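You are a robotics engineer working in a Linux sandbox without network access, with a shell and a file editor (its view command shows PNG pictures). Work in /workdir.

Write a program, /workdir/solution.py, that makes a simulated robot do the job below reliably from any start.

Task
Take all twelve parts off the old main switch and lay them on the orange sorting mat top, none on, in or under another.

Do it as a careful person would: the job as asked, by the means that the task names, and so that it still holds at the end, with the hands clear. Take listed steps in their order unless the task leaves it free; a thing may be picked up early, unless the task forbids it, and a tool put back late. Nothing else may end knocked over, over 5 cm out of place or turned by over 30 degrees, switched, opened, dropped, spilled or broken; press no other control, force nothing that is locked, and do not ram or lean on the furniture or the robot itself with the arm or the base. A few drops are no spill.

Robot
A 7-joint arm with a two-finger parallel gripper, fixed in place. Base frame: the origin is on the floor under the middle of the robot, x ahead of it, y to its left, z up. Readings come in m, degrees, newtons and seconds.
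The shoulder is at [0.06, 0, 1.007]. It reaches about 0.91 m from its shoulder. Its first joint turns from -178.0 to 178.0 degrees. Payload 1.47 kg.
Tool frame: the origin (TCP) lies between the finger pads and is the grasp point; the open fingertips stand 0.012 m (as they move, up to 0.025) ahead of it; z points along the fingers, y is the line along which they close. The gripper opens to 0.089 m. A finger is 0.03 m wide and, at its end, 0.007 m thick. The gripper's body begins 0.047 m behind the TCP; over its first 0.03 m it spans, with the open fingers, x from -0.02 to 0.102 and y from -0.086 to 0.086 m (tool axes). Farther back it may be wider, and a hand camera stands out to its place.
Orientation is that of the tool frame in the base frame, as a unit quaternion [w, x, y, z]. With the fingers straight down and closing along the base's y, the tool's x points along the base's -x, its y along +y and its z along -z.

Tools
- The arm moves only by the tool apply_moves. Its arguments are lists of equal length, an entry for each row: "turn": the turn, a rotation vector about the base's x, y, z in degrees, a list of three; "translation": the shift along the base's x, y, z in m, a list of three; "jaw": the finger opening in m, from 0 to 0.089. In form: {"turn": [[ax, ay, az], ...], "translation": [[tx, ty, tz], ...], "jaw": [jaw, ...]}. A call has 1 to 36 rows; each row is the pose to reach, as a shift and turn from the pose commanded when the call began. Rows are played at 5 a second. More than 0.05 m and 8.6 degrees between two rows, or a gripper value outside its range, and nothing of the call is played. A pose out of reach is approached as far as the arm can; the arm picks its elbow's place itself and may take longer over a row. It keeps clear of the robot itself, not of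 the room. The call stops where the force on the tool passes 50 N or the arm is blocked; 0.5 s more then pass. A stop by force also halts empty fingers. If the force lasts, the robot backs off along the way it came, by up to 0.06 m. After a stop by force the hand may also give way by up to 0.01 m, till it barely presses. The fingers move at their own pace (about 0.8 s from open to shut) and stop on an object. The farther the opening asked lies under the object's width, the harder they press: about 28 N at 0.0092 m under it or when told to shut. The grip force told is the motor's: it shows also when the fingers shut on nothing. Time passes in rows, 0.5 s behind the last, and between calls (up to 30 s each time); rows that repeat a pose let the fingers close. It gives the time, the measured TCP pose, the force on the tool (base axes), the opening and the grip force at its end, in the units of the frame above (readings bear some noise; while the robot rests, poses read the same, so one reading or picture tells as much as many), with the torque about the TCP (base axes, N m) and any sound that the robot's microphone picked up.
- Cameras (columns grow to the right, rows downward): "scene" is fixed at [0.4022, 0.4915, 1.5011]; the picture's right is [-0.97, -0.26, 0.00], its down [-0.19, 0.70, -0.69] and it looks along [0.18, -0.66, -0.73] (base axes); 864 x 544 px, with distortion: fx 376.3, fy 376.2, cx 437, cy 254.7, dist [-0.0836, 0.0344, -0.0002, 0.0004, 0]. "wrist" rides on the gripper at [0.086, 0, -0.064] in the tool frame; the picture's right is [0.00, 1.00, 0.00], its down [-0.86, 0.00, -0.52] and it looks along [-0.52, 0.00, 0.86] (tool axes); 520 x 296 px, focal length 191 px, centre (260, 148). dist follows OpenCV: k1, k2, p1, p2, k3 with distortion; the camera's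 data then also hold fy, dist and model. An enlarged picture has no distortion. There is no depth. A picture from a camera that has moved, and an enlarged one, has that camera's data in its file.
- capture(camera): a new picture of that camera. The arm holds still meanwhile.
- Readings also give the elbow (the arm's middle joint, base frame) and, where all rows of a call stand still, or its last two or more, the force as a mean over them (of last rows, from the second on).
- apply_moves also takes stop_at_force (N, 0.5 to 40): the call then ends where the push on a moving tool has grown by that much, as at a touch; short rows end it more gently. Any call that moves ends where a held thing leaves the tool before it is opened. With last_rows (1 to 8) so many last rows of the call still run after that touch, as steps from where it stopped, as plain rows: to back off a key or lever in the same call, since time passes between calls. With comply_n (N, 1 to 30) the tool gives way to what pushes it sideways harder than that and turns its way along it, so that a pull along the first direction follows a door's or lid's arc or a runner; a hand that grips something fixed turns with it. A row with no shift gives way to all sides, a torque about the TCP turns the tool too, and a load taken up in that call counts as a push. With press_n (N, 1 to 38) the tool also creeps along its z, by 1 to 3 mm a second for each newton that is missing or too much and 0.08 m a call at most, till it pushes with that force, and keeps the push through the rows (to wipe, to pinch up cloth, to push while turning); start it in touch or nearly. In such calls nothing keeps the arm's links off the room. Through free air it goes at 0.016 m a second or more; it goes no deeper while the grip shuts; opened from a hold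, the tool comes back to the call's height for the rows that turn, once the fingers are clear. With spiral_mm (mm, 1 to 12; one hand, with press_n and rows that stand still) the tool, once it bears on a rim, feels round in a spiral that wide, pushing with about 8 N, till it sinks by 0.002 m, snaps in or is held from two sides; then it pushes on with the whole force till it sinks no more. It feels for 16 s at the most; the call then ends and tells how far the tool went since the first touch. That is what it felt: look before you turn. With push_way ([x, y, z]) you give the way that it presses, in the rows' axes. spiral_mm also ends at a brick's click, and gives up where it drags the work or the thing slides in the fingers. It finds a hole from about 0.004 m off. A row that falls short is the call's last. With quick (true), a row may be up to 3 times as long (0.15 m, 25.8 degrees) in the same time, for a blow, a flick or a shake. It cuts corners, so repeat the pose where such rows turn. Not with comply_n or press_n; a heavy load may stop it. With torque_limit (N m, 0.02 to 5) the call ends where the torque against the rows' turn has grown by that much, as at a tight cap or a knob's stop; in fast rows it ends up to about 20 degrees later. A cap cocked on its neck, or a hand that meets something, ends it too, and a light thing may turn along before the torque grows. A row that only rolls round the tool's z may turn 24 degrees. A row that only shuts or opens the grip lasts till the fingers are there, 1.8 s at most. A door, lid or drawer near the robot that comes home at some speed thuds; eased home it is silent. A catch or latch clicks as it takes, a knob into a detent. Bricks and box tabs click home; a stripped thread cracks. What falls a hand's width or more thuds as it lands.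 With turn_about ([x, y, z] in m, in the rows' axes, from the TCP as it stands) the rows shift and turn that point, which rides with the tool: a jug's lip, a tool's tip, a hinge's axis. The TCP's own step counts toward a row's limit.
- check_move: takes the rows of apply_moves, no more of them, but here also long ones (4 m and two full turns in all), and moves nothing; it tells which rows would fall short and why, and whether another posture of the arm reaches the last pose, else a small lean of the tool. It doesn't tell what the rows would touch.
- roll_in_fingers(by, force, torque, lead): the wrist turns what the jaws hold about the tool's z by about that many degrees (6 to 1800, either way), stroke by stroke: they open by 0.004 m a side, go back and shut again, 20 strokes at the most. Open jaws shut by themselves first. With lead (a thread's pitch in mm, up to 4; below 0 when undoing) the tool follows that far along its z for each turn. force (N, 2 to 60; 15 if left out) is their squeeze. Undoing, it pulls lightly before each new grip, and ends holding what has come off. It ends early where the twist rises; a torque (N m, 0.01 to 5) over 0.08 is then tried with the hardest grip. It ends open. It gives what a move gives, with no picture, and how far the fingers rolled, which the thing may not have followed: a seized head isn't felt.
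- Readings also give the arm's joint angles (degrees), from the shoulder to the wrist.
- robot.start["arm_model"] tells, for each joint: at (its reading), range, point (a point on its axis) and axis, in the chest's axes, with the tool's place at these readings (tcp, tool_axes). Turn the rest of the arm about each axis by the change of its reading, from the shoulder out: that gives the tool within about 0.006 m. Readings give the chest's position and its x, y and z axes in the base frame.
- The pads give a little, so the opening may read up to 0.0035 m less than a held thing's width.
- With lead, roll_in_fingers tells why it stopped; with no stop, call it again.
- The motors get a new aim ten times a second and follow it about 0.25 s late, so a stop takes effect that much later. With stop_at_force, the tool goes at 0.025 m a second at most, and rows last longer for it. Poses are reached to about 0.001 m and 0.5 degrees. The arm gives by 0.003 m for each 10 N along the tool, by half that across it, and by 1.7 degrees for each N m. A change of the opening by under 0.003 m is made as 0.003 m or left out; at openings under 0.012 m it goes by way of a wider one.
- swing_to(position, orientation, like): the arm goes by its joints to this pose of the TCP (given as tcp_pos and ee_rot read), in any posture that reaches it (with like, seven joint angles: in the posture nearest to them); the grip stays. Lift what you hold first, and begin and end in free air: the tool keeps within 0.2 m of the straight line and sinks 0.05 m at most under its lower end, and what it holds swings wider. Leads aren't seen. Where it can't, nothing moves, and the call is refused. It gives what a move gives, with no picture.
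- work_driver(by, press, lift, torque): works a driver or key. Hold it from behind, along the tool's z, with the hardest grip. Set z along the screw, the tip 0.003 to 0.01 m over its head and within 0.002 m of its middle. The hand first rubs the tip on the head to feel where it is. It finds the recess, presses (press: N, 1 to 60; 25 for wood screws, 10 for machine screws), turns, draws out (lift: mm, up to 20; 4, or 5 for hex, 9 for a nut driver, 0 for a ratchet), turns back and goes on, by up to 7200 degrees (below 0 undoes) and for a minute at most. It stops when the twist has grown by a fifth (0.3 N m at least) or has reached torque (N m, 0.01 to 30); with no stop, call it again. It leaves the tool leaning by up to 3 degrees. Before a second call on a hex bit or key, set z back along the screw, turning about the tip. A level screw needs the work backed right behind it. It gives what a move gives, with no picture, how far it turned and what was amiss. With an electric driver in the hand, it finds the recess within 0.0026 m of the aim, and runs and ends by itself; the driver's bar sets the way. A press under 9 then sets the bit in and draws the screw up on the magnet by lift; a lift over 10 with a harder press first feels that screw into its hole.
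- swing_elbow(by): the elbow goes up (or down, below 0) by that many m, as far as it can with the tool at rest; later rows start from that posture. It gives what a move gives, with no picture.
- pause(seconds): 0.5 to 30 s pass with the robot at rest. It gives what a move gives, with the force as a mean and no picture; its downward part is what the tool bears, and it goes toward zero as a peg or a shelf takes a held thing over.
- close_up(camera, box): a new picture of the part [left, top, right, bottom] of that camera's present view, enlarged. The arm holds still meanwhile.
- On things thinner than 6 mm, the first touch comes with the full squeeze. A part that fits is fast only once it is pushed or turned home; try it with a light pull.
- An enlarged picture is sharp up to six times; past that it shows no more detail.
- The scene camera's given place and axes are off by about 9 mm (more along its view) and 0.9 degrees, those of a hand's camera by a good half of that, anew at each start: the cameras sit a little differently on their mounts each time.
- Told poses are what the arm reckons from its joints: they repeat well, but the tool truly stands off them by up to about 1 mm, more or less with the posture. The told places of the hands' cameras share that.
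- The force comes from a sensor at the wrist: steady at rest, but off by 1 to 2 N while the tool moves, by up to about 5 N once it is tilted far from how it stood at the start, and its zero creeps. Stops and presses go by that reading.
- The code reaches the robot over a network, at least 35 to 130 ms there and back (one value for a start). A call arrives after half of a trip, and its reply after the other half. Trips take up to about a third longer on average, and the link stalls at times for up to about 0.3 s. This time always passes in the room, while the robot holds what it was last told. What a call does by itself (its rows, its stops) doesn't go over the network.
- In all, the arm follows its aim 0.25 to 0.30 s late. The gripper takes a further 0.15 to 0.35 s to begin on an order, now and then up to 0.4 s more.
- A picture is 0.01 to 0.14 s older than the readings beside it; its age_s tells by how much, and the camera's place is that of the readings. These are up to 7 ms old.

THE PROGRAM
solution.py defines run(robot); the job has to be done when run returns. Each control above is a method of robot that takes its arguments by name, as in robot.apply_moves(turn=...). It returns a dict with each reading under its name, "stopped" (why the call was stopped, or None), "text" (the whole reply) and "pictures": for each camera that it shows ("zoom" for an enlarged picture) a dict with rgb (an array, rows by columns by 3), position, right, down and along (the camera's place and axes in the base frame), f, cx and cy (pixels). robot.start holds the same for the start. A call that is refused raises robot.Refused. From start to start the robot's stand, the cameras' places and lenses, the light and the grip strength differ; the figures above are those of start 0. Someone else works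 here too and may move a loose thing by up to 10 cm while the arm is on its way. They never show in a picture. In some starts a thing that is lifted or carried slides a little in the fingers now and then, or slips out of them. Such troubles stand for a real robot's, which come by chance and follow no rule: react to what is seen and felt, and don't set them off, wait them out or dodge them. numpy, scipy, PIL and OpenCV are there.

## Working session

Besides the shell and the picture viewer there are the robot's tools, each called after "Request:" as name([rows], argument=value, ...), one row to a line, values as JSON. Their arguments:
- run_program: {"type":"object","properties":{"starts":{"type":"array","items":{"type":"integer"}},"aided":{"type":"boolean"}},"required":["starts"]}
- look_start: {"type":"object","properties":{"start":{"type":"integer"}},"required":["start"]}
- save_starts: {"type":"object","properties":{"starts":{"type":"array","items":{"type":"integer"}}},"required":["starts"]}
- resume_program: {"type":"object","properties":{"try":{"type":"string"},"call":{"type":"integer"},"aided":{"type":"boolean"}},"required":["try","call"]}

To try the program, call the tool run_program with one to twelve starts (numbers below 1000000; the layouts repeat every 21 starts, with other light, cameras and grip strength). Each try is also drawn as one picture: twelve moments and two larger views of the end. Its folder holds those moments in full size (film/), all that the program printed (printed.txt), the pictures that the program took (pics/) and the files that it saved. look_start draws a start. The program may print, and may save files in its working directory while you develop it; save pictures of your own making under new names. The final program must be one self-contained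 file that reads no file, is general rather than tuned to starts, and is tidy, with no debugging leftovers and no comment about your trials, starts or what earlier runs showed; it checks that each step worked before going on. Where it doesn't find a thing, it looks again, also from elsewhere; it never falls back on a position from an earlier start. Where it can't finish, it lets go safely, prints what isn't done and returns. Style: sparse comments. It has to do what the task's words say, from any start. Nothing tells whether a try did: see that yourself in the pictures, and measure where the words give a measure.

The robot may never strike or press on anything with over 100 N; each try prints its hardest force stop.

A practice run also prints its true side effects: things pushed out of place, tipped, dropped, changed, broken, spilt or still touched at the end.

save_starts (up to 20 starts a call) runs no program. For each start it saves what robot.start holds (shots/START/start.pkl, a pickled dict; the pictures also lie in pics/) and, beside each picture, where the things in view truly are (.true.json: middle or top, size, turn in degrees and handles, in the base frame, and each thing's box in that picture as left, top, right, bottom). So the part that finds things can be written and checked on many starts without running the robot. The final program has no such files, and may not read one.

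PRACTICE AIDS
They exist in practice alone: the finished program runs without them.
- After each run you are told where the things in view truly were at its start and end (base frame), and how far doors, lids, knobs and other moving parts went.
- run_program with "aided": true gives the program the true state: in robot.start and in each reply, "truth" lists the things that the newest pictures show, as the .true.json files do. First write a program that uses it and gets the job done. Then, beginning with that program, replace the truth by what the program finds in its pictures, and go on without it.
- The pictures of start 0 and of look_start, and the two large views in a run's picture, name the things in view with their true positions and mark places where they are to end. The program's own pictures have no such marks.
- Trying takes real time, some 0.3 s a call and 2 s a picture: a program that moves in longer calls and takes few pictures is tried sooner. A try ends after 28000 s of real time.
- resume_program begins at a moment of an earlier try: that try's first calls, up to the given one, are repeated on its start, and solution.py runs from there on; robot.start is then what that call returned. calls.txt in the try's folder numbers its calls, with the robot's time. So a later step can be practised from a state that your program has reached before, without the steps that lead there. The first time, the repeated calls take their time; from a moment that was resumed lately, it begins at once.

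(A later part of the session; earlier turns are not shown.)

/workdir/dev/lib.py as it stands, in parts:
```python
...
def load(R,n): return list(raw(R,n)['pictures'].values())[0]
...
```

```bash
cd /workdir && cat dev/p7_job.py dev/x_dev.py dev/y_dev.py
```

```text
# ---------------------------------------------------------------- the job

# Camera stations as (hand's yaw, lean, distance, sideways offset).
SWITCH_STATIONS = [(0, 20, 0.38, (-0.02, 0, 0)), (60, 10, 0.32, (-0.05, 0.09, 0)), (-90, 12, 0.25, (-0.13, 0, 0)),
                   (0, -5, 0.22, (0, 0, 0)), (0, 18, 0.2, (0, -0.12, 0))]
MAT_STATIONS = [(0, 14, 0.36, (-0.02, -0.14, 0)), (0, 16, 0.42, (0, 0, 0))]
LOOKOUTS = [(0.56, 0.0), (0.5, -0.25), (0.5, 0.25), (0.64, 0.0), (0.42, 0.0)]


class Job:
    def __init__(self, robot):
        self.robot, self.arm = robot, Arm(robot)
        self.random = np.random.default_rng(0)
        self.parts, self.stations = [], []
        self.switch = self.mat = self.fixture = self.clutter = None

    # ---- getting to know the bench

    def travel(self, goal, jaw=None):
        """Up, across and down."""
        arm = self.arm
        height = max(arm.p[2], goal[0][2], self.switch.origin[2] + 0.125)
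        corners = [(np.r_[p[:2], height], R) for p, R in ((arm.p, arm.R), goal)]
        for _ in range(2):
            if arm.p[2] < height - 0.01:
                arm.move(within_reach(*corners[0], corners[0][0]))
            if arm.move(within_reach(*corners[1], corners[1][0]), goal, jaw=jaw):
                return
        raise Trouble("the arm could not get there: " + str(arm.reply["stopped"]))

    def find_switch(self):
        arm = self.arm
        arm.shift(max(1.12 - arm.p[2], 0) * UP)
        for x, y in LOOKOUTS:
            arm.swing(np.array([x, y, 1.15]), hand(0, 20))
            survey = arm.look()
            for self.switch in spot_switch(survey):
                if self.measure_switch():
                    return View(survey.picture, arm.mount)
                self.travel((np.array([x, y, 1.15]), hand(0, 20)))
        raise Trouble("the switch was not found")

    def measure_switch(self):
        """Looks at the rivets from all stations, which also shows how the camera sits."""
        arm, sightings, self.stations = self.arm, [], []
        for yaw, lean, distance, offset in SWITCH_STATIONS:
            top = self.switch.world([0, 0, RIVET_Z])
            pose = aimed(top + offset, hand(yaw, lean), distance)
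            self.travel(pose)
            view = self.add_station(pose, top - 0.015 * UP, (0.17, 0.42))
            rivets = find_rivets(view, self.switch)
            if rivets:
                sightings.append((view.picture, rivets))
                self.switch, arm.mount, error = fit_switch(sightings, self.switch)
            elif not sightings:
                return False
        return len(sightings) >= 3 and error < 1.5

    def add_station(self, pose, target, sizes):
        views = [self.arm.look(target, size) for size in sizes]
        self.stations.append((pose, target, [(size, view.picture) for size, view in zip(sizes, views)]))
        return views[0]

    def find_mat(self, survey):
        z = self.switch.origin[2] + MAT_Z
        found = find_mat(survey, z)
        for x, y in LOOKOUTS:
            if found:
                self.travel(aimed(found[0].origin, hand(0, 16), 0.42))
                found = find_mat(self.arm.look(), z)
                if found and found[1]:
                    break
            else:
                self.travel((np.array([x, y, 1.15]), hand(0, 20)))
                found = find_mat(self.arm.look(), z)
        else:
            raise Trouble("the sorting mat was not found")
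        self.mat = found[0]
        for yaw, lean, distance, offset in MAT_STATIONS:
            pose = aimed(self.mat.origin + offset, hand(yaw, lean), distance)
            self.travel(pose)
            self.add_station(pose, self.mat.origin, (0.32,))

    def map_bench(self, survey):
        bench = self.switch.origin[2]
        self.fixture = Relief((self.switch.origin + self.mat.origin) / 2 - [0.3, 0.5, 0], np.full((1000, 650), bench))
        cells = self.fixture.surface()
        beyond = (abs(self.mat.local(cells)[..., :2]) - MAT_SIZE / 2).max(-1)
        self.fixture.values[beyond < 0.005] = bench + RIM_Z
        self.fixture.values[beyond < 0] = bench + MAT_Z
        self.inside = Relief(self.fixture.corner, -beyond)
        local = self.switch.local(cells)[..., :2]
        for x, y, *half, height in FIXTURE:
            self.fixture.values[(abs(local - [x, y]) < half).all(-1)] = bench + height
        for handle in find_handles(survey, bench + DRIVER_Z - 0.01):
            self.fixture.values[np.linalg.norm((cells - handle)[..., :2], axis=-1) < 0.028] = bench + DRIVER_Z
        self.parts = [Part(shape, self.switch.world(seat), self.switch.R) for shape, seat in SEATS]
        self.clutter = np.zeros(beyond.shape, bool)
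        top = View(self.stations[0][2][0][1], self.arm.mount)
        plate = top.project(self.switch.world(lattice([-0.051, 0.051], np.linspace(-0.06, 0.06, 40), [0.006])))
        self.grey = np.float32([np.median(sample(tint, plate)) for tint in tints(top.rgb)])

    # ---- keeping track of the parts

    def others(self, part):
        return [other for other in self.parts if other is not part and other.state != LOST]

    def compare(self, stations):
        comparisons = []
        for pose, target, pictures in stations:
            self.travel(pose, jaw=OPEN)
            ground = np.r_[target[:2], self.switch.origin[2]]
            comparisons += [Comparison(self.arm.look(target, size), View(before, self.arm.mount), ground, self.grey)
                            for size, before in pictures]
        return comparisons

    def search(self, part, comparisons):
        relief = self.fixture.bearing(self.others(part))
        vacated = [other.skin(other.seat) for other in self.parts if other.state != SEATED or other is part]
        known = [other.skin() for other in self.others(part)]
        return Search(part.shape, relief, [(c.view, relief.shade(c.view.position),
                                            *c.evidence(part.shape.metal, vacated, known)) for c in comparisons])

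    def note(self, part, p, R):
        part.p, part.R = p, R
        clear = self.inside.at(part.skin()).min() > 0.002 and all(
            part.gap(other) > 0.003 for other in self.others(part))
        part.state = LAID if clear else LOOSE

    def check_mat(self):
        """Looks whether everything laid down lies there, and notes what takes up room."""
        top, = self.compare(self.stations[-1:])
        for part in self.parts:
            if part.state == LAID:
                if self.search(part, [top]).rate(part.p[None], part.R[None])[2][0] < 0.05:
                    part.state = LOST
        cells = self.fixture.surface()
        changed = morph(top.change > 0.2, cv2.MORPH_OPEN, 1).astype(np.float32)
        self.clutter = sample(changed, top.view.project(cells)) > 0.5
        return top

    def confirm(self, part):
        p, R, fit = self.search(part, [self.check_mat()]).around(part.p, [(part.p, part.R)])
        if fit > 0.15:
            self.note(part, p, R)

    def look_around(self):
        """Looks from all stations for the parts that are neither seated nor laid down."""
        comparisons = self.compare(self.stations[:-1]) + [self.check_mat()]
        for part in self.parts:
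            if part.state in (LOST, LOOSE):
                search = self.search(part, comparisons)
                hints = [other.seat for other in self.parts if other.shape is part.shape] + [(part.p, part.R)]
                finds = [search.around(place, [h for h in hints if norm((h[0] - place)[:2]) < part.shape.radius])
                         for place in search.likely_places()]
                p, R, fit = max(finds, key=lambda find: find[2], default=(None, None, 0))
                if fit > 0.1:
                    self.note(part, p, R)
                else:
                    part.state = LOST

    # ---- handling

    def feel_down(self, goal, force):
        """Goes to the pose till something is touched; tells how far short it stopped."""
        arm = self.arm
        for _ in range(3):
            start = arm.p
            if arm.move(goal, step=0.003, stop_at_force=force):
                return 0.0
            if arm.reply["contact_force"][2] > 0.7 * force or norm(arm.p - start) < 0.001 \
                    or norm(arm.p - goal[0]) < 0.007:
                break
        return norm(arm.p - goal[0])

    def unscrew(self, part):
        """Rolls the screw out by its head, with the fingertips just over the strap."""
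        arm, foot = self.arm, part.seat[0] + 0.006 * UP
        p, R = within_reach(foot + FINGER_END * UP, hand(self.switch.yaw), foot)
        self.travel((p + 0.015 * UP, R), jaw=0.02)
        short = self.feel_down((p - 0.004 * UP, R), 3)
        if short > 0.007:
            raise Trouble("the fingers did not get round the screw's head")
        p = np.r_[p[:2], arm.p[2] + 0.0006]
        for _ in range(8):
            arm.move((p, arm.R), jaw=0.02, step=0.002)
            reply = arm.restart(self.robot.roll_in_fingers(by=-900, force=25, lead=-1000 * PITCH))
            if reply["grasp_force"] > 5 and 0.007 < arm.width < 0.0125:
                arm.jaw = 0.0
                part.p = part.seat[0] + (THREAD + arm.p[2] - p[2] - 0.001) * UP
                return
            arm.move(jaw=0.02)
        raise Trouble("the screw did not come out")

    def grip(self, part, p, R, width, opening):
        arm, back = self.arm, unit(UP - R[:, 1] * R[2, 1])
        start = p + back * (part.skin()[:, 2].max() + 0.012 - (p + fingers(opening) @ R.T)[:, 2].min())
        self.travel(within_reach(start, R, start), jaw=opening)
        short = self.feel_down((p, R), 4)
        if short > 0.004:
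            raise Trouble(f"the fingers did not get round the {part.shape.name}")
        if short:
            arm.shift(0.0008 * back)
        arm.move(jaw=0.0)
        if arm.width < max(0.0015, width - 0.012):
            arm.move(jaw=opening)
            raise Trouble(f"the grip missed the {part.shape.name}")

    def carry(self, part, rest, load, relief):
        arm = self.arm
        path = low_path([(arm.p, arm.R)] + arm.rows([rest], 0.015, 7.0), load, arm.width, relief)
        carried = arm.move(*arm.rows(path[:1], 0.006), *path[1:])
        if not carried or arm.width < 0.0015:
            raise Trouble(f"the {part.shape.name} did not get to the mat: {arm.reply['stopped']}")
        part.p, part.R = rest[0] + rest[1] @ load.mean(0), rest[1] @ path[0][1].T @ part.R
        self.set_down(rest[0][2] - 0.004)

    def set_down(self, lowest):
        arm = self.arm
        self.feel_down((np.r_[arm.p[:2], lowest], arm.R), 2.5)
        arm.move(jaw=min(arm.width + RELEASE, OPEN))

    def room(self, part):
        taken = self.fixture.bearing(self.others(part)).values > self.fixture.values
        distance = cv2.distanceTransform((~(taken | self.clutter)).astype(np.uint8), cv2.DIST_L2, 5)
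        return Relief(self.fixture.corner, np.minimum(distance * Relief.STEP, self.inside.values))

    def transfer(self, part):
        arm, relief, room = self.arm, self.fixture.bearing(self.others(part)), self.room(part)
        source = self.switch.origin - 0.3 * unit(self.switch.origin * [1, 1, 0])
        if part.shape is SCREW and part.state == SEATED:
            self.unscrew(part)
            rest, load = plan_rest(part, arm.p, arm.R, arm.width + RELEASE, self.mat, room, source)
        else:
            p, R, width, opening = plan_grip(part, relief, self.random)
            rest, load = plan_rest(part, p, R, width + RELEASE, self.mat, room, source)
            self.grip(part, p, R, width, opening)
        part.state = LOST
        self.carry(part, rest, load, relief)
        self.confirm(part)

    def let_go(self):
        """Sets down whatever is held where the hand is."""
        if self.switch and self.arm.jaw == 0 and self.arm.width > 0.0015:
            self.set_down(self.switch.origin[2] + FINGER_END)

    def next_part(self):
        seated = [part for part in self.parts if part.state == SEATED]
        ready = [part for part in self.parts if part.state == LOOSE]
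        ready += [part for k, part in enumerate(seated) if all(part.gap(upper) > 0.002 for upper in seated[:k])]
        return min((part for part in ready if part.failures < 8), key=lambda part: part.failures // 2, default=None)

    def work(self):
        survey = self.find_switch()
        self.find_mat(survey)
        self.map_bench(survey)
        for _ in range(60):
            part = self.next_part()
            if part is None:
                break
            try:
                self.transfer(part)
            except Trouble as trouble:
                print(trouble)
                part.failures += 1
                self.let_go()
            if any(other.state in (LOST, LOOSE) for other in self.parts):
                self.look_around()


def run(robot):
    job = Job(robot)
    try:
        job.work()
    except (Trouble, robot.Refused) as trouble:
        print("Stopped:", trouble)
        job.let_go()
        job.arm.shift(0.1 * UP)
    undone = [f"{part.shape.name} {part.state}" for part in job.parts if part.state != LAID]
    print("Not done: " + ", ".join(undone) if undone else
          "All twelve parts lie on the mat." if job.parts else "Not done: no part was taken off.")

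import sys, pickle
_run = run
class _Spy:
    def __init__(s, r):
        s._r = r; s.start = r.start; s.Refused = r.Refused; s.n = 0; s.truth = []
    def __getattr__(s, name):
        f = getattr(s._r, name)
        def call(**kw):
            s.n += 1
            fr = sys._getframe(1); chain = []
            while fr and fr.f_code.co_name != 'run': chain.append(fr.f_code.co_name); fr = fr.f_back
            who = '<'.join(c for c in chain if c not in ('move', 'shift', 'look', '<listcomp>'))[:40]
            try: o = f(**kw)
            except Exception as e:
                print('#%d' % s.n, who, name, 'REFUSED', e); raise
            if name in ('capture', 'close_up'):
                pickle.dump(dict(o, who=who), open('c%03d.pkl' % s.n, 'wb'))
                s.truth += o.get('truth', [])
            elif 'tcp_pos' in o:
                ex = {k: v for k, v in kw.items() if k not in ('turn', 'translation', 'jaw', 'position', 'orientation', 'like')}
                print('#%d' % s.n, who, name[:5], ex or '', 't%.0f' % o['t'], o['tcp_pos'], 'F', o['contact_force'], 'w', o['gripper_width'], o['grasp_force'], 'J', [round(j) for j in o['joint angles']], (o['stopped'] or '')[:110], [l for l in o['text'].split('\n') if 'sound' in l or 'rolled' in l or 'heard' in l] or '')
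            return o
        return call
def run(robot):
    out = sys.stdout
    sys.stdout = open('log.txt', 'w', buffering=1)
    np.set_printoptions(precision=4, suppress=True, linewidth=200)
    try: _run(_Spy(robot))
    except Exception:
        import traceback; traceback.print_exc(file=sys.stdout); raise
    finally: sys.stdout = out

import time as _time
DROP = float('@DROP@')
def _wrap(cls, name, after=None, before=None):
    f = getattr(cls, name)
    def g(self, *a, **k):
        if before: before(self, *a, **k)
        r = f(self, *a, **k)
        if after: after(self, r, *a, **k)
        return r
    g.__code__ = g.__code__.replace(co_name='move'); setattr(cls, name, g)
def _state(j):
    return dict(switch=(j.switch.origin, j.switch.yaw), mat=(j.mat.origin, j.mat.yaw), mount=j.arm.mount, n=j.robot.n,
                parts=[(p.p, p.R, p.state, p.failures) for p in j.parts])
def _mapped(j, r, survey):
    print('SWITCH', j.switch.origin, round(j.switch.yaw, 2), j.arm.mount, 'MAT', j.mat.origin, j.mat.yaw, 'tall', (j.fixture.values > 0.9).sum())
    pickle.dump(dict(_state(j), stations=j.stations, survey=survey.picture), open('base.pkl', 'wb'))
_wrap(Job, 'map_bench', after=_mapped)
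_wrap(Job, 'look_around', before=lambda j: (print('LOOK', j.robot.n), pickle.dump(_state(j), open('look%03d.pkl' % j.robot.n, 'wb'))))
_wrap(Job, 'confirm', before=lambda j, p: pickle.dump(dict(_state(j), k=j.parts.index(p)), open('conf%03d.pkl' % j.robot.n, 'wb')))
_wrap(Job, 'transfer', before=lambda j, p: print('PART', j.parts.index(p), p.shape.name, p.state, p.failures))
def _noted(j, r, part, p, R):
    T = [t for t in j.robot.truth if part.shape.name == t['name'].split()[-1]]
    t = min(T, key=lambda t: norm(t['centre'] - p), default=None)
    print('NOTE', j.parts.index(part), part.shape.name, part.state, p, 'tilt %.0f' % np.degrees(np.arccos(abs(R[2, 2]).clip(0, 1))), t and ('err', ((p - t['centre']) * 1e3).round(), t['tilt']))
_wrap(Job, 'note', after=_noted)
_wrap(Job, 'compare', before=lambda j, st: j.robot.truth.clear() if len(st) > 1 or sys._getframe(3).f_code.co_name != 'look_around' else None)
_wrap(Search, 'around', after=lambda s, r, *a: print('  fit', r[0], round(r[2], 2)))
_move = Arm.move
_rng = np.random.default_rng(int(_time.time() * 1e3) % 2 ** 31)
def _dropping(self, *poses, **k):
    if sys._getframe(1).f_code.co_name == 'carry' and len(poses) > 8 and _rng.random() < DROP:
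        n = int(_rng.integers(2, min(len(poses), 22)))
        print('DROP at row', n)
        if _move(self, *poses[:n]):
            _move(self, *poses[n:n + 3], jaw=self.width + 0.006)
        self.reply['stopped'] = 'dev drop'
        return False
    return _move(self, *poses, **k)
if DROP: _dropping.__code__ = _dropping.__code__.replace(co_name='move'); Arm.move = _dropping
```

```bash
cd /workdir && cat dev/lib.py dev/t8.py dev/t9.py dev/pics.py dev/sum.sh; ls runs/013_start3 | head -80; ls runs/012_start0 | head -30
```

```text
import pickle,glob,time,os
for f in sorted(glob.glob('/workdir/dev/p[0-9]_*.py')): exec(compile(open(f).read(),f,'exec'))
def raw(R,n): return pickle.load(open(f'{R}/{n}.pkl','rb'))
def load(R,n): return list(raw(R,n)['pictures'].values())[0]
def truth(R,n): return {t['name']:t for t in raw(R,n)['truth']}
def sheet(ims,cols,out='/workdir/m.png',sc=1):
    ims=[np.clip(i if i.ndim==3 else np.dstack([i]*3),0,255).astype(np.uint8) for i in ims]
    if sc!=1: ims=[cv2.resize(i,None,fx=sc,fy=sc,interpolation=cv2.INTER_AREA if sc<1 else cv2.INTER_CUBIC) for i in ims]
    h=max(i.shape[0] for i in ims);w=max(i.shape[1] for i in ims)
    W=np.zeros((h*((len(ims)+cols-1)//cols),w*cols,3),np.uint8)
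    for k,i in enumerate(ims): W[h*(k//cols):h*(k//cols)+i.shape[0],w*(k%cols):w*(k%cols)+i.shape[1]]=i
    cv2.imwrite(out,W[...,::-1])
np.set_printoptions(precision=4,suppress=True,linewidth=200)
class FR: start=pickle.load(open('/workdir/shots/3/start.pkl','rb'))
def rebuild(f):
    R=os.path.dirname(f); b=raw(R,'base'); st=pickle.load(open(f,'rb'))
    j=Job(FR); j.switch=Frame(*b['switch']); j.mat=Frame(*b['mat']); j.arm.mount=b['mount']; j.stations=b['stations']; j.map_bench(View(b['survey'],b['mount']))
    for p,s in zip(j.parts,st['parts']): p.p,p.R,p.state,p.failures=s
    fs=[g for g in sorted(glob.glob(R+'/c[0-9]*.pkl'),key=lambda g:int(os.path.basename(g)[1:-4])) if int(os.path.basename(g)[1:-4])>st['n']]
    j.truth=[]
    def look(*a):
        o=pickle.load(open(fs.pop(0),'rb')); j.truth+=[t for t in o.get('truth',[]) if t not in j.truth]; return View(o['pictures']['zoom'],j.arm.mount)
    j.arm.look=look; j.travel=lambda *a,**k:None
    return j,st
def outline_on(im,view,part,col,sc,off):
    m=np.zeros(im.shape[:2],np.uint8)
    for *size,z in part.shape.pieces:
        pts=part.shape.skin[(abs(part.shape.skin-z*UP)<=np.array(size)/2+1e-6).all(1)]
        cv2.fillConvexPoly(m,cv2.convexHull(((view.project(part.p+pts@part.R.T)-off+0.5)*sc).astype(np.int32)),1)
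    cv2.drawContours(im,cv2.findContours(m,cv2.RETR_EXTERNAL,cv2.CHAIN_APPROX_NONE)[0],-1,col,1)
def crop(view,img,centre,half,px,part=None):
    uv=view.project(centre); h=half*view.f/((centre-view.position)@view.axes[:,2]); sc=px/(2*h); off=uv-h
    im=cv2.warpAffine(np.clip(img,0,255).astype(np.uint8),np.array([[sc,0,(0.5-off[0])*sc],[0,sc,(0.5-off[1])*sc]]),(px,px))
    if part: outline_on(im,view,part,(0,255,0),sc,off)
    return im
def heat(e): return np.dstack([255*np.maximum(e,0),0*e+30,255*np.maximum(-e,0)])
from lib import *
import sys
from multiprocessing import Pool
def one(f):
    j,st=rebuild(f); part=j.parts[st['k']]; t0=time.time()
    top=j.check_mat(); s=j.search(part,[top]); p,R,fit=s.around(part.p,[(part.p,part.R)]); j.note(part,p,R)
    t=min([t for t in j.truth if part.shape.name==t['name'].split()[-1]],key=lambda t:norm(t['centre']-p))
    h=part.shape.radius+0.012
    return '%s %s %.2f %s %d/%d %.1fs'%(f[9:-4],part.shape.name,fit,((p-t['centre'])*1e3).round(),np.degrees(np.arccos(min(1,abs(R[2,2])))),t['tilt'],time.time()-t0),np.vstack([crop(top.view,top.view.rgb,p,h,125,part),crop(top.view,heat(s.clues[0][2]),p,h,125)])
r=Pool(os.cpu_count()).map(one,sorted(glob.glob('runs/%s/conf*.pkl'%sys.argv[1])))
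print('\n'.join(x[0] for x in r[:12])); sheet([x[1] for x in r],12)
from lib import *
reg=dict(strap=lattice(np.linspace(-.005,.005,5),np.linspace(-.04,.04,30),[.064]),plate=lattice([-.053,-.05,.05,.053],np.linspace(-.06,.06,30),[.006]),cer=lattice([-.03,-.02,.02,.03],[-.05,-.046,.046,.05],[.03]),
  bench=lattice(np.linspace(-.05,.05,20),[-.1,-.105],[0]),card=lattice(np.linspace(-.05,.05,20),[.1,.11],[0]),cu=lattice([-.019,.019],[-.033,-.03,-.027,-.003,0,.003,.027,.03,.033],[.045]))
for R in sorted(glob.glob('runs/008_*')):
    g=spot_switch(View(load(R,'survey'),np.zeros(6)))[0]; mount=np.zeros(6); sg=[]
    for i in range(5):
        p=load(R,f's{i}z'); r=find_rivets(View(p,mount),g)
        if r: sg.append((p,r)); g,mount,e=fit_switch(sg,g)
    v=View(load(R,'s0z'),mount); T=tints(v.rgb)
    print(R[9:].ljust(8),' '.join('%s %.2f %.2f %3d |'%(k,*[np.median(sample(t,v.project(g.world(P)))) for t in (T[0],T[1],np.exp(T[2]))]) for k,P in reg.items()))
import sys,re,pickle,glob,numpy as np,cv2
# pics.py cols scale dir pattern-or-numbers
cols=int(sys.argv[1]); sc=float(sys.argv[2]); ims=[]; R=None
for a in sys.argv[3:]:
    if 'start' in a: R='runs/'+a; continue
    fs=[f'{R}/c{int(a):03d}.pkl'] if a.isdigit() else [f for f in sorted(glob.glob(R+'/c[0-9]*.pkl')) if re.match(a,pickle.load(open(f,'rb'))['who'])]
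    for f in fs:
        im=np.asarray(list(pickle.load(open(f,'rb'))['pictures'].values())[0]['rgb'])
        im=cv2.resize(im,None,fx=sc,fy=sc,interpolation=cv2.INTER_AREA if sc<1 else cv2.INTER_CUBIC)
        cv2.putText(im,f.split('/')[1].split('start')[1]+':'+f.split('/')[-1][1:-4],(2,12),0,0.4,(0,255,255),1); ims.append(im)
h=max(i.shape[0] for i in ims);w=max(i.shape[1] for i in ims)
W=np.zeros((h*((len(ims)+cols-1)//cols),w*cols,3),np.uint8)
for k,i in enumerate(ims): W[h*(k//cols):h*(k//cols)+i.shape[0],w*(k%cols):w*(k%cols)+i.shape[1]]=i
cv2.imwrite('m.png',W[...,::-1])
#!/bin/bash
for d in runs/$1_start*; do echo "== $d $(tail -1 $d/log.txt) | rolls $(grep -c roll_ $d/log.txt) | minfit $(grep -B1 NOTE $d/log.txt | grep fit | awk '{print $NF}' | sort -n | head -3 | tr '\n' ' ')"; awk '/^PART/{p=$0; if($0!~/switch 0$/){print; on=1}else on=0; next} /^#|^SWITCH|^All twelve/{next} /^  fit|^NOTE/{if(on&&($0!~/fit/||v))print; next} {if(!on)print p; on=1; print}' v=$2 $d/log.txt | cut -c1-150; done
base.pkl
c003.pkl
c005.pkl
c006.pkl
c008.pkl
c009.pkl
c011.pkl
c012.pkl
c014.pkl
c015.pkl
c017.pkl
c018.pkl
c021.pkl
c023.pkl
c026.pkl
c041.pkl
c042.pkl
c044.pkl
c045.pkl
c047.pkl
c048.pkl
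c050.pkl
c051.pkl
c053.pkl
c054.pkl
c057.pkl
c060.pkl
c075.pkl
c076.pkl
c078.pkl
c079.pkl
c081.pkl
c082.pkl
c084.pkl
c085.pkl
c087.pkl
c088.pkl
c091.pkl
c094.pkl
c099.pkl
c100.pkl
c102.pkl
c103.pkl
c105.pkl
c106.pkl
c108.pkl
c109.pkl
c111.pkl
c112.pkl
c115.pkl
c118.pkl
c127.pkl
c129.pkl
c130.pkl
c132.pkl
c133.pkl
c135.pkl
c136.pkl
c138.pkl
c139.pkl
c141.pkl
c142.pkl
c145.pkl
c148.pkl
c156.pkl
c157.pkl
c159.pkl
c160.pkl
c162.pkl
c163.pkl
c165.pkl
c166.pkl
c168.pkl
c169.pkl
c172.pkl
c175.pkl
c183.pkl
c184.pkl
c186.pkl
c187.pkl
base.pkl
c003.pkl
c005.pkl
c006.pkl
c008.pkl
c009.pkl
c011.pkl
c012.pkl
c014.pkl
c015.pkl
c017.pkl
c018.pkl
c021.pkl
c023.pkl
c026.pkl
c043.pkl
c060.pkl
c069.pkl
c078.pkl
c087.pkl
c097.pkl
c108.pkl
c117.pkl
c128.pkl
c139.pkl
c148.pkl
c157.pkl
calls.txt
conf040.pkl
conf057.pkl
```

View /workdir/start0/pics/000_scene.png

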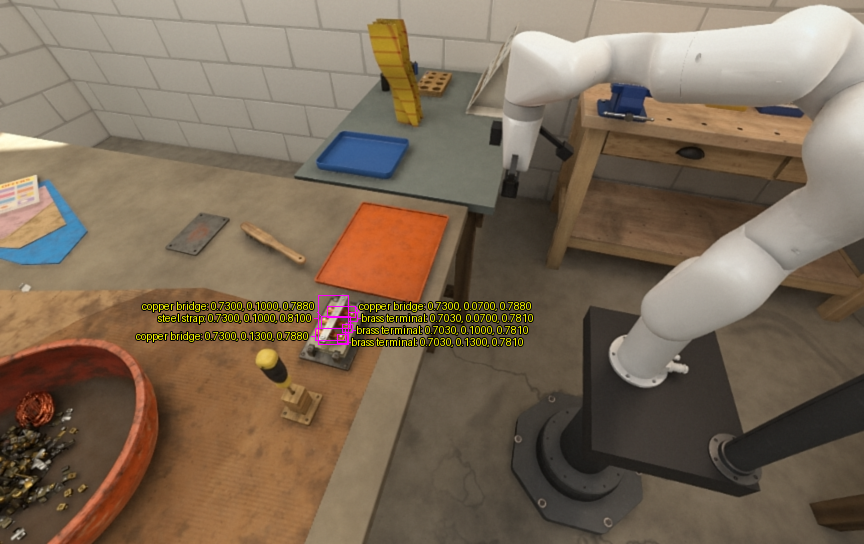

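Request:
run_program(starts=[30,31,32,33])

```text
start 30: the program ran to its end; ended at 1306 s after 433 calls; force stops 0; side effects: none; picture: runs/014_start30/film.png
truly, at the start (base frame, m): orange sorting mat top top [0.615, -0.235, 0.754], turned -90.0 degrees; steel strap middle [0.63, 0.05, 0.81], turned -90.0 degrees; brass terminal middle [0.603, 0.08, 0.781], turned -90.0 degrees; brass terminal middle [0.603, 0.05, 0.781], turned -90.0 degrees; brass terminal middle [0.603, 0.02, 0.781], turned -90.0 degrees; brass terminal middle [0.657, 0.08, 0.781], turned -90.0 degrees; brass terminal middle [0.657, 0.05, 0.781], turned -90.0 degrees; brass terminal middle [0.657, 0.02, 0.781], turned -90.0 degrees; copper bridge middle [0.63, 0.08, 0.788], turned -90.0 degrees; copper bridge middle [0.63, 0.05, 0.788], turned -90.0 degrees; copper bridge middle [0.63, 0.02, 0.788], turned -90.0 degrees; strap screw middle [0.63, 0.103, 0.808], turned -90.0 degrees; yellow cross screwdriver middle [0.633, 0.226, 0.862], turned -109.0 degrees
truly, at the end (base frame, m): orange sorting mat top top [0.615, -0.235, 0.754], turned -90.0 degrees; steel strap middle [0.571, -0.2, 0.758], turned -90.0 degrees; brass terminal middle [0.558, -0.301, 0.765], turned -90.0 degrees; brass terminal middle [0.715, -0.157, 0.765], turned -90.0 degrees; brass terminal middle [0.715, -0.211, 0.765], turned -90.0 degrees; brass terminal middle [0.631, -0.223, 0.765], turned -90.0 degrees; brass terminal middle [0.673, -0.217, 0.765], turned -90.0 degrees; brass terminal middle [0.553, -0.359, 0.765], turned -90.0 degrees; copper bridge middle [0.631, -0.292, 0.76], turned -90.0 degrees; copper bridge middle [0.637, -0.348, 0.772], turned -90.0 degrees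; copper bridge middle [0.708, -0.289, 0.76], turned -180.0 degrees; strap screw middle [0.702, -0.357, 0.758], turned -1.0 degrees; strap screw middle [0.668, -0.131, 0.758], turned 120.0 degrees
the screw did not get to the mat: stopped in row 21: the held thing left the tool; the commanded pose is now the measured one
the strap did not get to the mat: stopped in row 7: the held thing left the tool; the commanded pose is now the measured one
the strap did not get to the mat: stopped in row 5: the held thing left the tool; the commanded pose is now the measured one
the grip missed the screw
All twelve parts lie on the mat.

start 31: the program ran to its end; ended at 707 s after 152 calls; force stops 0; side effects: none; picture: runs/014_start31/film.png
truly, at the start (base frame, m): orange sorting mat top top [0.715, -0.235, 0.754], turned -90.0 degrees; steel strap middle [0.73, 0.05, 0.81], turned -90.0 degrees; brass terminal middle [0.703, 0.08, 0.781], turned -90.0 degrees; brass terminal middle [0.703, 0.05, 0.781], turned -90.0 degrees; brass terminal middle [0.703, 0.02, 0.781], turned -90.0 degrees; brass terminal middle [0.757, 0.08, 0.781], turned -90.0 degrees; brass terminal middle [0.757, 0.05, 0.781], turned -90.0 degrees; brass terminal middle [0.757, 0.02, 0.781], turned -90.0 degrees; copper bridge middle [0.73, 0.08, 0.788], turned -90.0 degrees; copper bridge middle [0.73, 0.05, 0.788], turned -90.0 degrees; copper bridge middle [0.73, 0.02, 0.788], turned -90.0 degrees; strap screw middle [0.73, 0.103, 0.808], turned -90.0 degrees; strap screw middle [0.73, -0.003, 0.808], turned -90.0 degrees; yellow cross screwdriver middle [0.733, 0.226, 0.862], turned -109.0 degrees
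truly, at the end (base frame, m): orange sorting mat top top [0.715, -0.235, 0.754], turned -90.0 degrees; steel strap middle [0.706, -0.306, 0.758], turned -90.0 degrees; brass terminal middle [0.718, -0.145, 0.765], turned -90.0 degrees; brass terminal middle [0.712, -0.199, 0.765], turned -90.0 degrees; brass terminal middle [0.658, -0.289, 0.765], turned -90.0 degrees; brass terminal middle [0.664, -0.181, 0.765], turned -90.0 degrees; brass terminal middle [0.657, -0.235, 0.765], turned -90.0 degrees; brass terminal middle [0.766, -0.127, 0.765], turned -90.0 degrees; copper bridge middle [0.778, -0.207, 0.76], turned -90.0 degrees; copper bridge middle [0.639, -0.351, 0.76], turned -90.0 degrees; copper bridge middle [0.806, -0.283, 0.76], turned 180.0 degrees; strap screw middle [0.747, -0.356, 0.758], turned 178.0 degrees; strap screw middle [0.815, -0.344, 0.758], turned -92.0 degrees
All twelve parts lie on the mat.

start 32: the program ran to its end; ended at 744 s after 171 calls; force stops 0; side effects: none; picture: runs/014_start32/film.png
truly, at the start (base frame, m): orange sorting mat top top [0.715, -0.185, 0.754], turned -90.0 degrees; steel strap middle [0.73, 0.1, 0.81], turned -90.0 degrees; brass terminal middle [0.703, 0.13, 0.781], turned -90.0 degrees; brass terminal middle [0.703, 0.1, 0.781], turned -90.0 degrees; brass terminal middle [0.703, 0.07, 0.781], turned -90.0 degrees; brass terminal middle [0.757, 0.13, 0.781], turned -90.0 degrees; brass terminal middle [0.757, 0.1, 0.781], turned -90.0 degrees; brass terminal middle [0.757, 0.07, 0.781], turned -90.0 degrees; copper bridge middle [0.73, 0.13, 0.788], turned -90.0 degrees; copper bridge middle [0.73, 0.1, 0.788], turned -90.0 degrees; copper bridge middle [0.73,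 0.07, 0.788], turned -90.0 degrees; strap screw middle [0.73, 0.153, 0.808], turned -90.0 degrees; strap screw middle [0.73, 0.047, 0.808], turned -90.0 degrees
truly, at the end (base frame, m): orange sorting mat top top [0.715, -0.185, 0.754], turned -90.0 degrees; steel strap middle [0.694, -0.255, 0.758], turned -90.0 degrees; brass terminal middle [0.695, -0.077, 0.765], turned -90.0 degrees; brass terminal middle [0.646, -0.196, 0.765], turned -90.0 degrees; brass terminal middle [0.639, -0.304, 0.765], turned -90.0 degrees; brass terminal middle [0.647, -0.142, 0.765], turned -90.0 degrees; brass terminal middle [0.701, -0.142, 0.765], turned -90.0 degrees; brass terminal middle [0.64, -0.25, 0.765], turned -90.0 degrees; copper bridge middle [0.773, -0.098, 0.76], turned -90.0 degrees; copper bridge middle [0.778, -0.175, 0.76], turned -90.0 degrees; copper bridge middle [0.805, -0.288, 0.76], turned -180.0 degrees; strap screw middle [0.743, -0.22, 0.758], turned 42.0 degrees; strap screw middle [0.758, -0.311, 0.758], turned 176.0 degrees
the screw did not get to the mat: stopped in row 16: the held thing left the tool; the commanded pose is now the measured one
All twelve parts lie on the mat.

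start 33: the program ran to its end; ended at 724 s after 151 calls; force stops 0; side effects: none; picture: runs/014_start33/film.png
truly, at the start (base frame, m): orange sorting mat top top [0.615, -0.335, 0.754], turned -90.0 degrees; steel strap middle [0.63, -0.05, 0.81], turned -90.0 degrees; brass terminal middle [0.603, -0.02, 0.781], turned -90.0 degrees; brass terminal middle [0.603, -0.05, 0.781], turned -90.0 degrees; brass terminal middle [0.603, -0.08, 0.781], turned -90.0 degrees; brass terminal middle [0.657, -0.02, 0.781], turned -90.0 degrees; brass terminal middle [0.657, -0.05, 0.781], turned -90.0 degrees; brass terminal middle [0.657, -0.08, 0.781], turned -90.0 degrees; copper bridge middle [0.63, -0.02, 0.788], turned -90.0 degrees; copper bridge middle [0.63, -0.05, 0.788], turned -90.0 degrees; copper bridge middle [0.63, -0.08, 0.788], turned -90.0 degrees; strap screw middle [0.63, 0.003, 0.808], turned -90.0 degrees; strap screw middle [0.63, -0.103, 0.808], turned -90.0 degrees; yellow cross screwdriver middle [0.633, 0.126, 0.862], turned -109.0 degrees
truly, at the end (base frame, m): orange sorting mat top top [0.615, -0.335, 0.754], turned -90.0 degrees; steel strap middle [0.684, -0.351, 0.758], turned -90.0 degrees; brass terminal middle [0.564, -0.297, 0.765], turned -90.0 degrees; brass terminal middle [0.546, -0.351, 0.765], turned -90.0 degrees; brass terminal middle [0.636, -0.321, 0.765], turned -90.0 degrees; brass terminal middle [0.517, -0.298, 0.765], turned -90.0 degrees; brass terminal middle [0.619, -0.267, 0.765], turned -90.0 degrees; brass terminal middle [0.517, -0.405, 0.765], turned -90.0 degrees; copper bridge middle [0.69, -0.24, 0.76], turned -90.0 degrees; copper bridge middle [0.612, -0.385, 0.76],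 turned -90.0 degrees; copper bridge middle [0.577, -0.451, 0.76], turned -90.0 degrees; strap screw middle [0.641, -0.455, 0.758], turned 179.0 degrees; strap screw middle [0.695, -0.455, 0.758], turned 176.0 degrees
All twelve parts lie on the mat.
```

View /workdir/runs/014_start30/film.png

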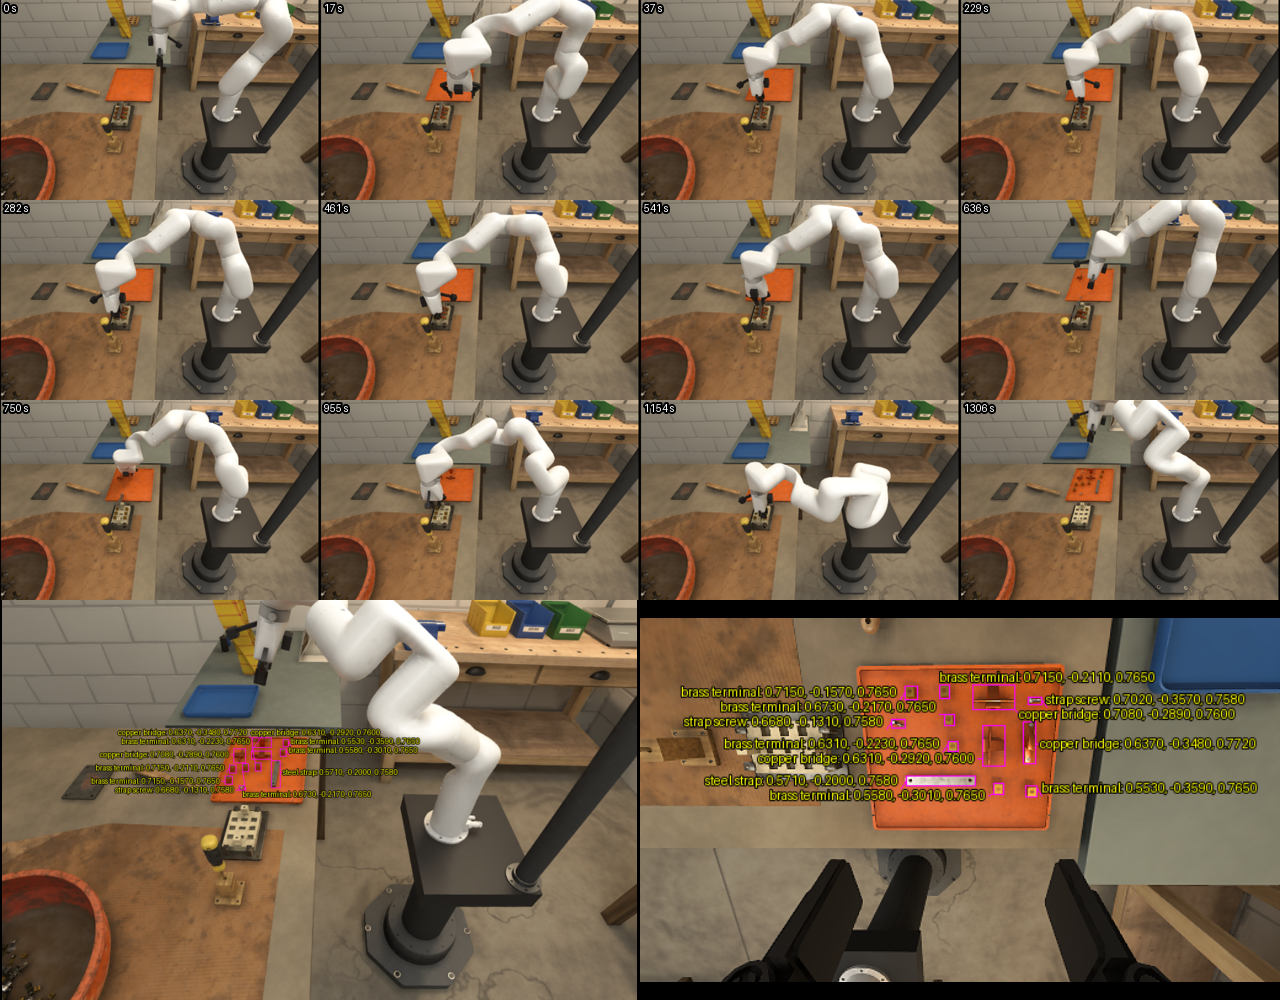

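```bash
cd /workdir && cp solution.py dev/sol_v1.py && ls runs/014_start30 runs/014_start30/film && ls runs/014_start30/pics | wc -l && head -c 1500 runs/014_start30/calls.txt; ls runs/013_*/look*.pkl | wc -l
```

```text
runs/014_start30:
calls.txt
film
film.png
pics
printed.txt
solution.py

runs/014_start30/film:
00_0s.png
01_17s.png
02_37s.png
03_229s.png
04_282s.png
05_461s.png
06_541s.png
07_636s.png
08_750s.png
09_955s.png
10_1154s.png
11_1306s.png
366
1 1.4 s apply_moves
2 5.3 s swing_to
3 5.4 s capture
4 8.4 s apply_moves
5 8.5 s close_up
6 8.6 s close_up
7 11.6 s apply_moves
8 11.8 s close_up
9 11.9 s close_up
10 17.0 s apply_moves
11 17.1 s close_up
12 17.2 s close_up
13 20.9 s apply_moves
14 21.0 s close_up
15 21.1 s close_up
16 23.1 s apply_moves
17 23.2 s close_up
18 23.3 s close_up
19 25.4 s apply_moves
20 27.4 s apply_moves
21 27.5 s capture
22 29.6 s apply_moves
23 29.8 s close_up
24 31.0 s apply_moves
25 32.9 s apply_moves
26 33.0 s close_up
27 36.7 s apply_moves
28 39.1 s apply_moves
29 40.2 s apply_moves
30 105.5 s roll_in_fingers
31 106.5 s apply_moves
32 107.6 s apply_moves
33 181.8 s roll_in_fingers
34 182.8 s apply_moves
35 184.1 s apply_moves
36 229.0 s roll_in_fingers
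37 233.7 s apply_moves
38 236.1 s apply_moves
39 239.2 s apply_moves
40 239.3 s close_up
41 239.5 s close_up
42 242.4 s apply_moves
43 242.5 s close_up
44 242.7 s close_up
45 247.8 s apply_moves
46 247.9 s close_up
47 248.0 s close_up
48 251.5 s apply_moves
49 251.7 s close_up
50 251.8 s close_up
51 253.7 s apply_moves
52 253.8 s close_up
53 253.9 s close_up
54 255.6 s apply_moves
55 258.2 s apply_moves
56 258.3 s close_up
57 259.6 s apply_moves
58 261.4 s apply_moves
59 261.5 s close_up
60 281.5 s apply_moves
61 283.8 s apply_moves
62 284.9 s apply_moves
63 350.0 s roll_in_fingers
64 351.0 s apply_moves
65 352.3 s apply_moves
66 426.8 s roll_in_fingers
67 427.8 s apply_moves
68 429.3 s apply_moves
69 460.8 s roll_in_fingers
70 468.7 s apply97
```

```bash
cd /workdir && for d in runs/012_start* runs/013_start*; do echo $d $(grep SWITCH $d/log.txt | cut -c1-110); grep 'feel_down<unscrew' $d/log.txt | head -2 | cut -c1-150; done; python3 - <<'E'
import pickle
o=pickle.load(open('runs/013_start3/c145.pkl','rb'))
print(o.keys()); 
for t in o['truth'][:4]: print(t)
E
```

```text
runs/012_start0 SWITCH [0.7297 0.1003 0.7505] -0.16 [ 0.0037 0.0008 -0.0137 0.4518 -0.7511 -0.1621] MAT [ 0.7149 -0.1848 0.
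#28 feel_down<unscrew<transfer<work apply {'stop_at_force': 3} t40 [0.7298, 0.0474, 0.8393] F [-0.1, -0.1, 1.0] w 0.0204 0.0 J [0, 48, 7, 67, -6, 65, 
#45 feel_down<unscrew<transfer<work apply {'stop_at_force': 3} t258 [0.73, 0.1534, 0.8396] F [-0.1, 0.0, 0.9] w 0.0196 0.1 J [15, 53, -3, 60, 2, 68, 1
runs/012_start1 SWITCH [ 0.6292 -0.05 0.7508] -0.17 [ 0.003 0.0039 0.0094 0.1292 0.0757 -0.01 ] MAT [ 0.6145 -0.3348
#28 feel_down<unscrew<transfer<work apply {'stop_at_force': 3} t39 [0.6293, -0.1028, 0.8392] F [-0.3, 0.0, 0.7] w 0.0203 0.1 J [-8, 28, -2, 100, 2, 51
#45 feel_down<unscrew<transfer<work apply {'stop_at_force': 3} t259 [0.6295, 0.003, 0.8392] F [-0.4, -0.1, 1.2] w 0.0195 0.0 J [1, 27, 0, 102, 0, 51, 
runs/012_start3 SWITCH [ 0.7303 -0.0488 0.7502] -0.01 [0.004 0.0079 0.0028 0.3408 0.9349 0.2336] MAT [ 0.7156 -0.3344 0.754
#28 feel_down<unscrew<transfer<work apply {'stop_at_force': 3} t40 [0.7303, -0.1022, 0.8393] F [-0.7, -0.3, 1.3] w 0.0204 0.0 J [-9, 50, 0, 64, 0, 66,
#44 feel_down<unscrew<transfer<work apply {'stop_at_force': 3} t253 [0.7306, 0.0042, 0.8393] F [-0.5, -0.4, 0.7] w 0.02 0.1 J [-2, 48, 4, 68, -3, 64, 
runs/012_start4 SWITCH [0.5799 0.0007 0.7499] -0.11 [ 0.0014 -0.0009 -0.0004 0.262 0.1718 -0.2003] MAT [ 0.5646 -0.2839 0.
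#28 feel_down<unscrew<transfer<work apply {'stop_at_force': 3} t37 [0.5799, -0.0523, 0.8392] F [-0.1, -0.1, 0.2] w 0.0204 0.0 J [-6, 19, 0, 114, 0, 47
#45 feel_down<unscrew<transfer<work apply {'stop_at_force': 3} t252 [0.5797, 0.0538, 0.8391] F [0.0, 0.1, 0.2] w 0.0204 0.0 J [-8, 20, 14, 114, -7, 47
runs/013_start0 SWITCH [0.7297 0.1003 0.7505] -0.14 [ 0.0037 0.0005 -0.0137 0.3994 -0.752 -0.2039] MAT [ 0.7146 -0.1846 0.
#28 feel_down<unscrew<transfer<work apply {'stop_at_force': 3} t40 [0.7298, 0.047, 0.8393] F [-0.2, -0.1, 0.8] w 0.0204 0.0 J [0, 48, 7, 67, -6, 65, 7
#45 feel_down<unscrew<transfer<work apply {'stop_at_force': 3} t261 [0.7303, 0.1537, 0.8394] F [-0.1, -0.3, 0.7] w 0.0204 0.2 J [15, 53, -3, 59, 3, 68
runs/013_start1 SWITCH [ 0.6293 -0.0499 0.7505] -0.12 [ 0.0026 0.0034 0.0096 0.0642 0.1411 -0.0424] MAT [ 0.6147 -0.3348
#28 feel_down<unscrew<transfer<work apply {'stop_at_force': 3} t39 [0.6294, -0.103, 0.8393] F [-0.1, -0.3, 0.6] w 0.0203 0.1 J [-8, 29, -2, 100, 1, 52
#45 feel_down<unscrew<transfer<work apply {'stop_at_force': 3} t259 [0.6291, 0.0025, 0.8392] F [-0.5, -0.4, 0.3] w 0.0195 0.1 J [2, 27, -2, 103, 1, 50
runs/013_start3 SWITCH [ 0.7302 -0.0488 0.7504] -0.0 [0.004 0.0081 0.0028 0.3592 0.943 0.2359] MAT [ 0.7164 -0.3349 0.7544
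#28 feel_down<unscrew<transfer<work apply {'stop_at_force': 3} t40 [0.7304, -0.1021, 0.8393] F [-0.3, -0.8, 1.3] w 0.0204 0.1 J [-9, 50, 0, 64, 0, 66,
#62 feel_down<unscrew<transfer<work apply {'stop_at_force': 3} t292 [0.7308, 0.0045, 0.8394] F [-0.4, -0.4, 1.2] w 0.02 0.0 J [-3, 48, 5, 68, -4, 64, 
runs/013_start6 SWITCH [0.68 0.049 0.751] -0.07 [0.0028 0.0028 0.0059 0.0687 0.6549 0.1786] MAT [ 0.6637 -0.2366 0.755 ] 0.0
#28 feel_down<unscrew<transfer<work apply {'stop_at_force': 3} t38 [0.6801, -0.004, 0.8401] F [-0.3, -0.3, 0.5] w 0.02 0.1 J [-4, 36, 4, 87, -3, 56, 1
#89 feel_down<unscrew<transfer<work apply {'stop_at_force': 3} t344 [0.6801, 0.1015, 0.8399] F [0.0, -0.9, 1.2] w 0.0208 0.0 J [-8, 41, 24, 84, -18, 5
runs/013_start8 SWITCH [0.5806 0.1002 0.7457] 0.25 [-0.0035 -0.0037 0.0006 0.3157 -0.2261 -0.7189] MAT [ 0.5652 -0.1863 0.7
#28 feel_down<unscrew<transfer<work apply {'stop_at_force': 3} t39 [0.5809, 0.0472, 0.8363] F [-0.6, 0.2, 0.8] w 0.0203 0.0 J [0, 20, 5, 115, -2, 46, 
#65 feel_down<unscrew<transfer<work apply {'stop_at_force': 3} t328 [0.5799, 0.1531, 0.8377] F [-0.3, 0.3, 1.3] w 0.0203 0.0 J [-35, 39, 60, 108, -40,
dict_keys(['stopped', 'text', '1.64 times; it has an f, cx and cy of its own', 'truth', 'pictures', 'who'])
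{'name': 'orange sorting mat top', 'top': [0.715, -0.335, 0.754], 'size': [0.32, 0.27], 'yaw': -90.0}
{'name': 'steel strap', 'centre': [0.646, -0.406, 0.758], 'size': [0.124, 0.016, 0.008], 'yaw': -90.0, 'tilt': 0, 'foot_top_z': [0.754, 0.762]}
{'name': 'brass terminal', 'centre': [0.703, -0.02, 0.781], 'size': [0.014, 0.016, 0.022], 'yaw': -90.0, 'tilt': 0, 'foot_top_z': [0.77, 0.792]}
{'name': 'brass terminal', 'centre': [0.703, -0.05, 0.781], 'size': [0.014, 0.016, 0.022], 'yaw': -90.0, 'tilt': 0, 'foot_top_z': [0.77, 0.792]}
```

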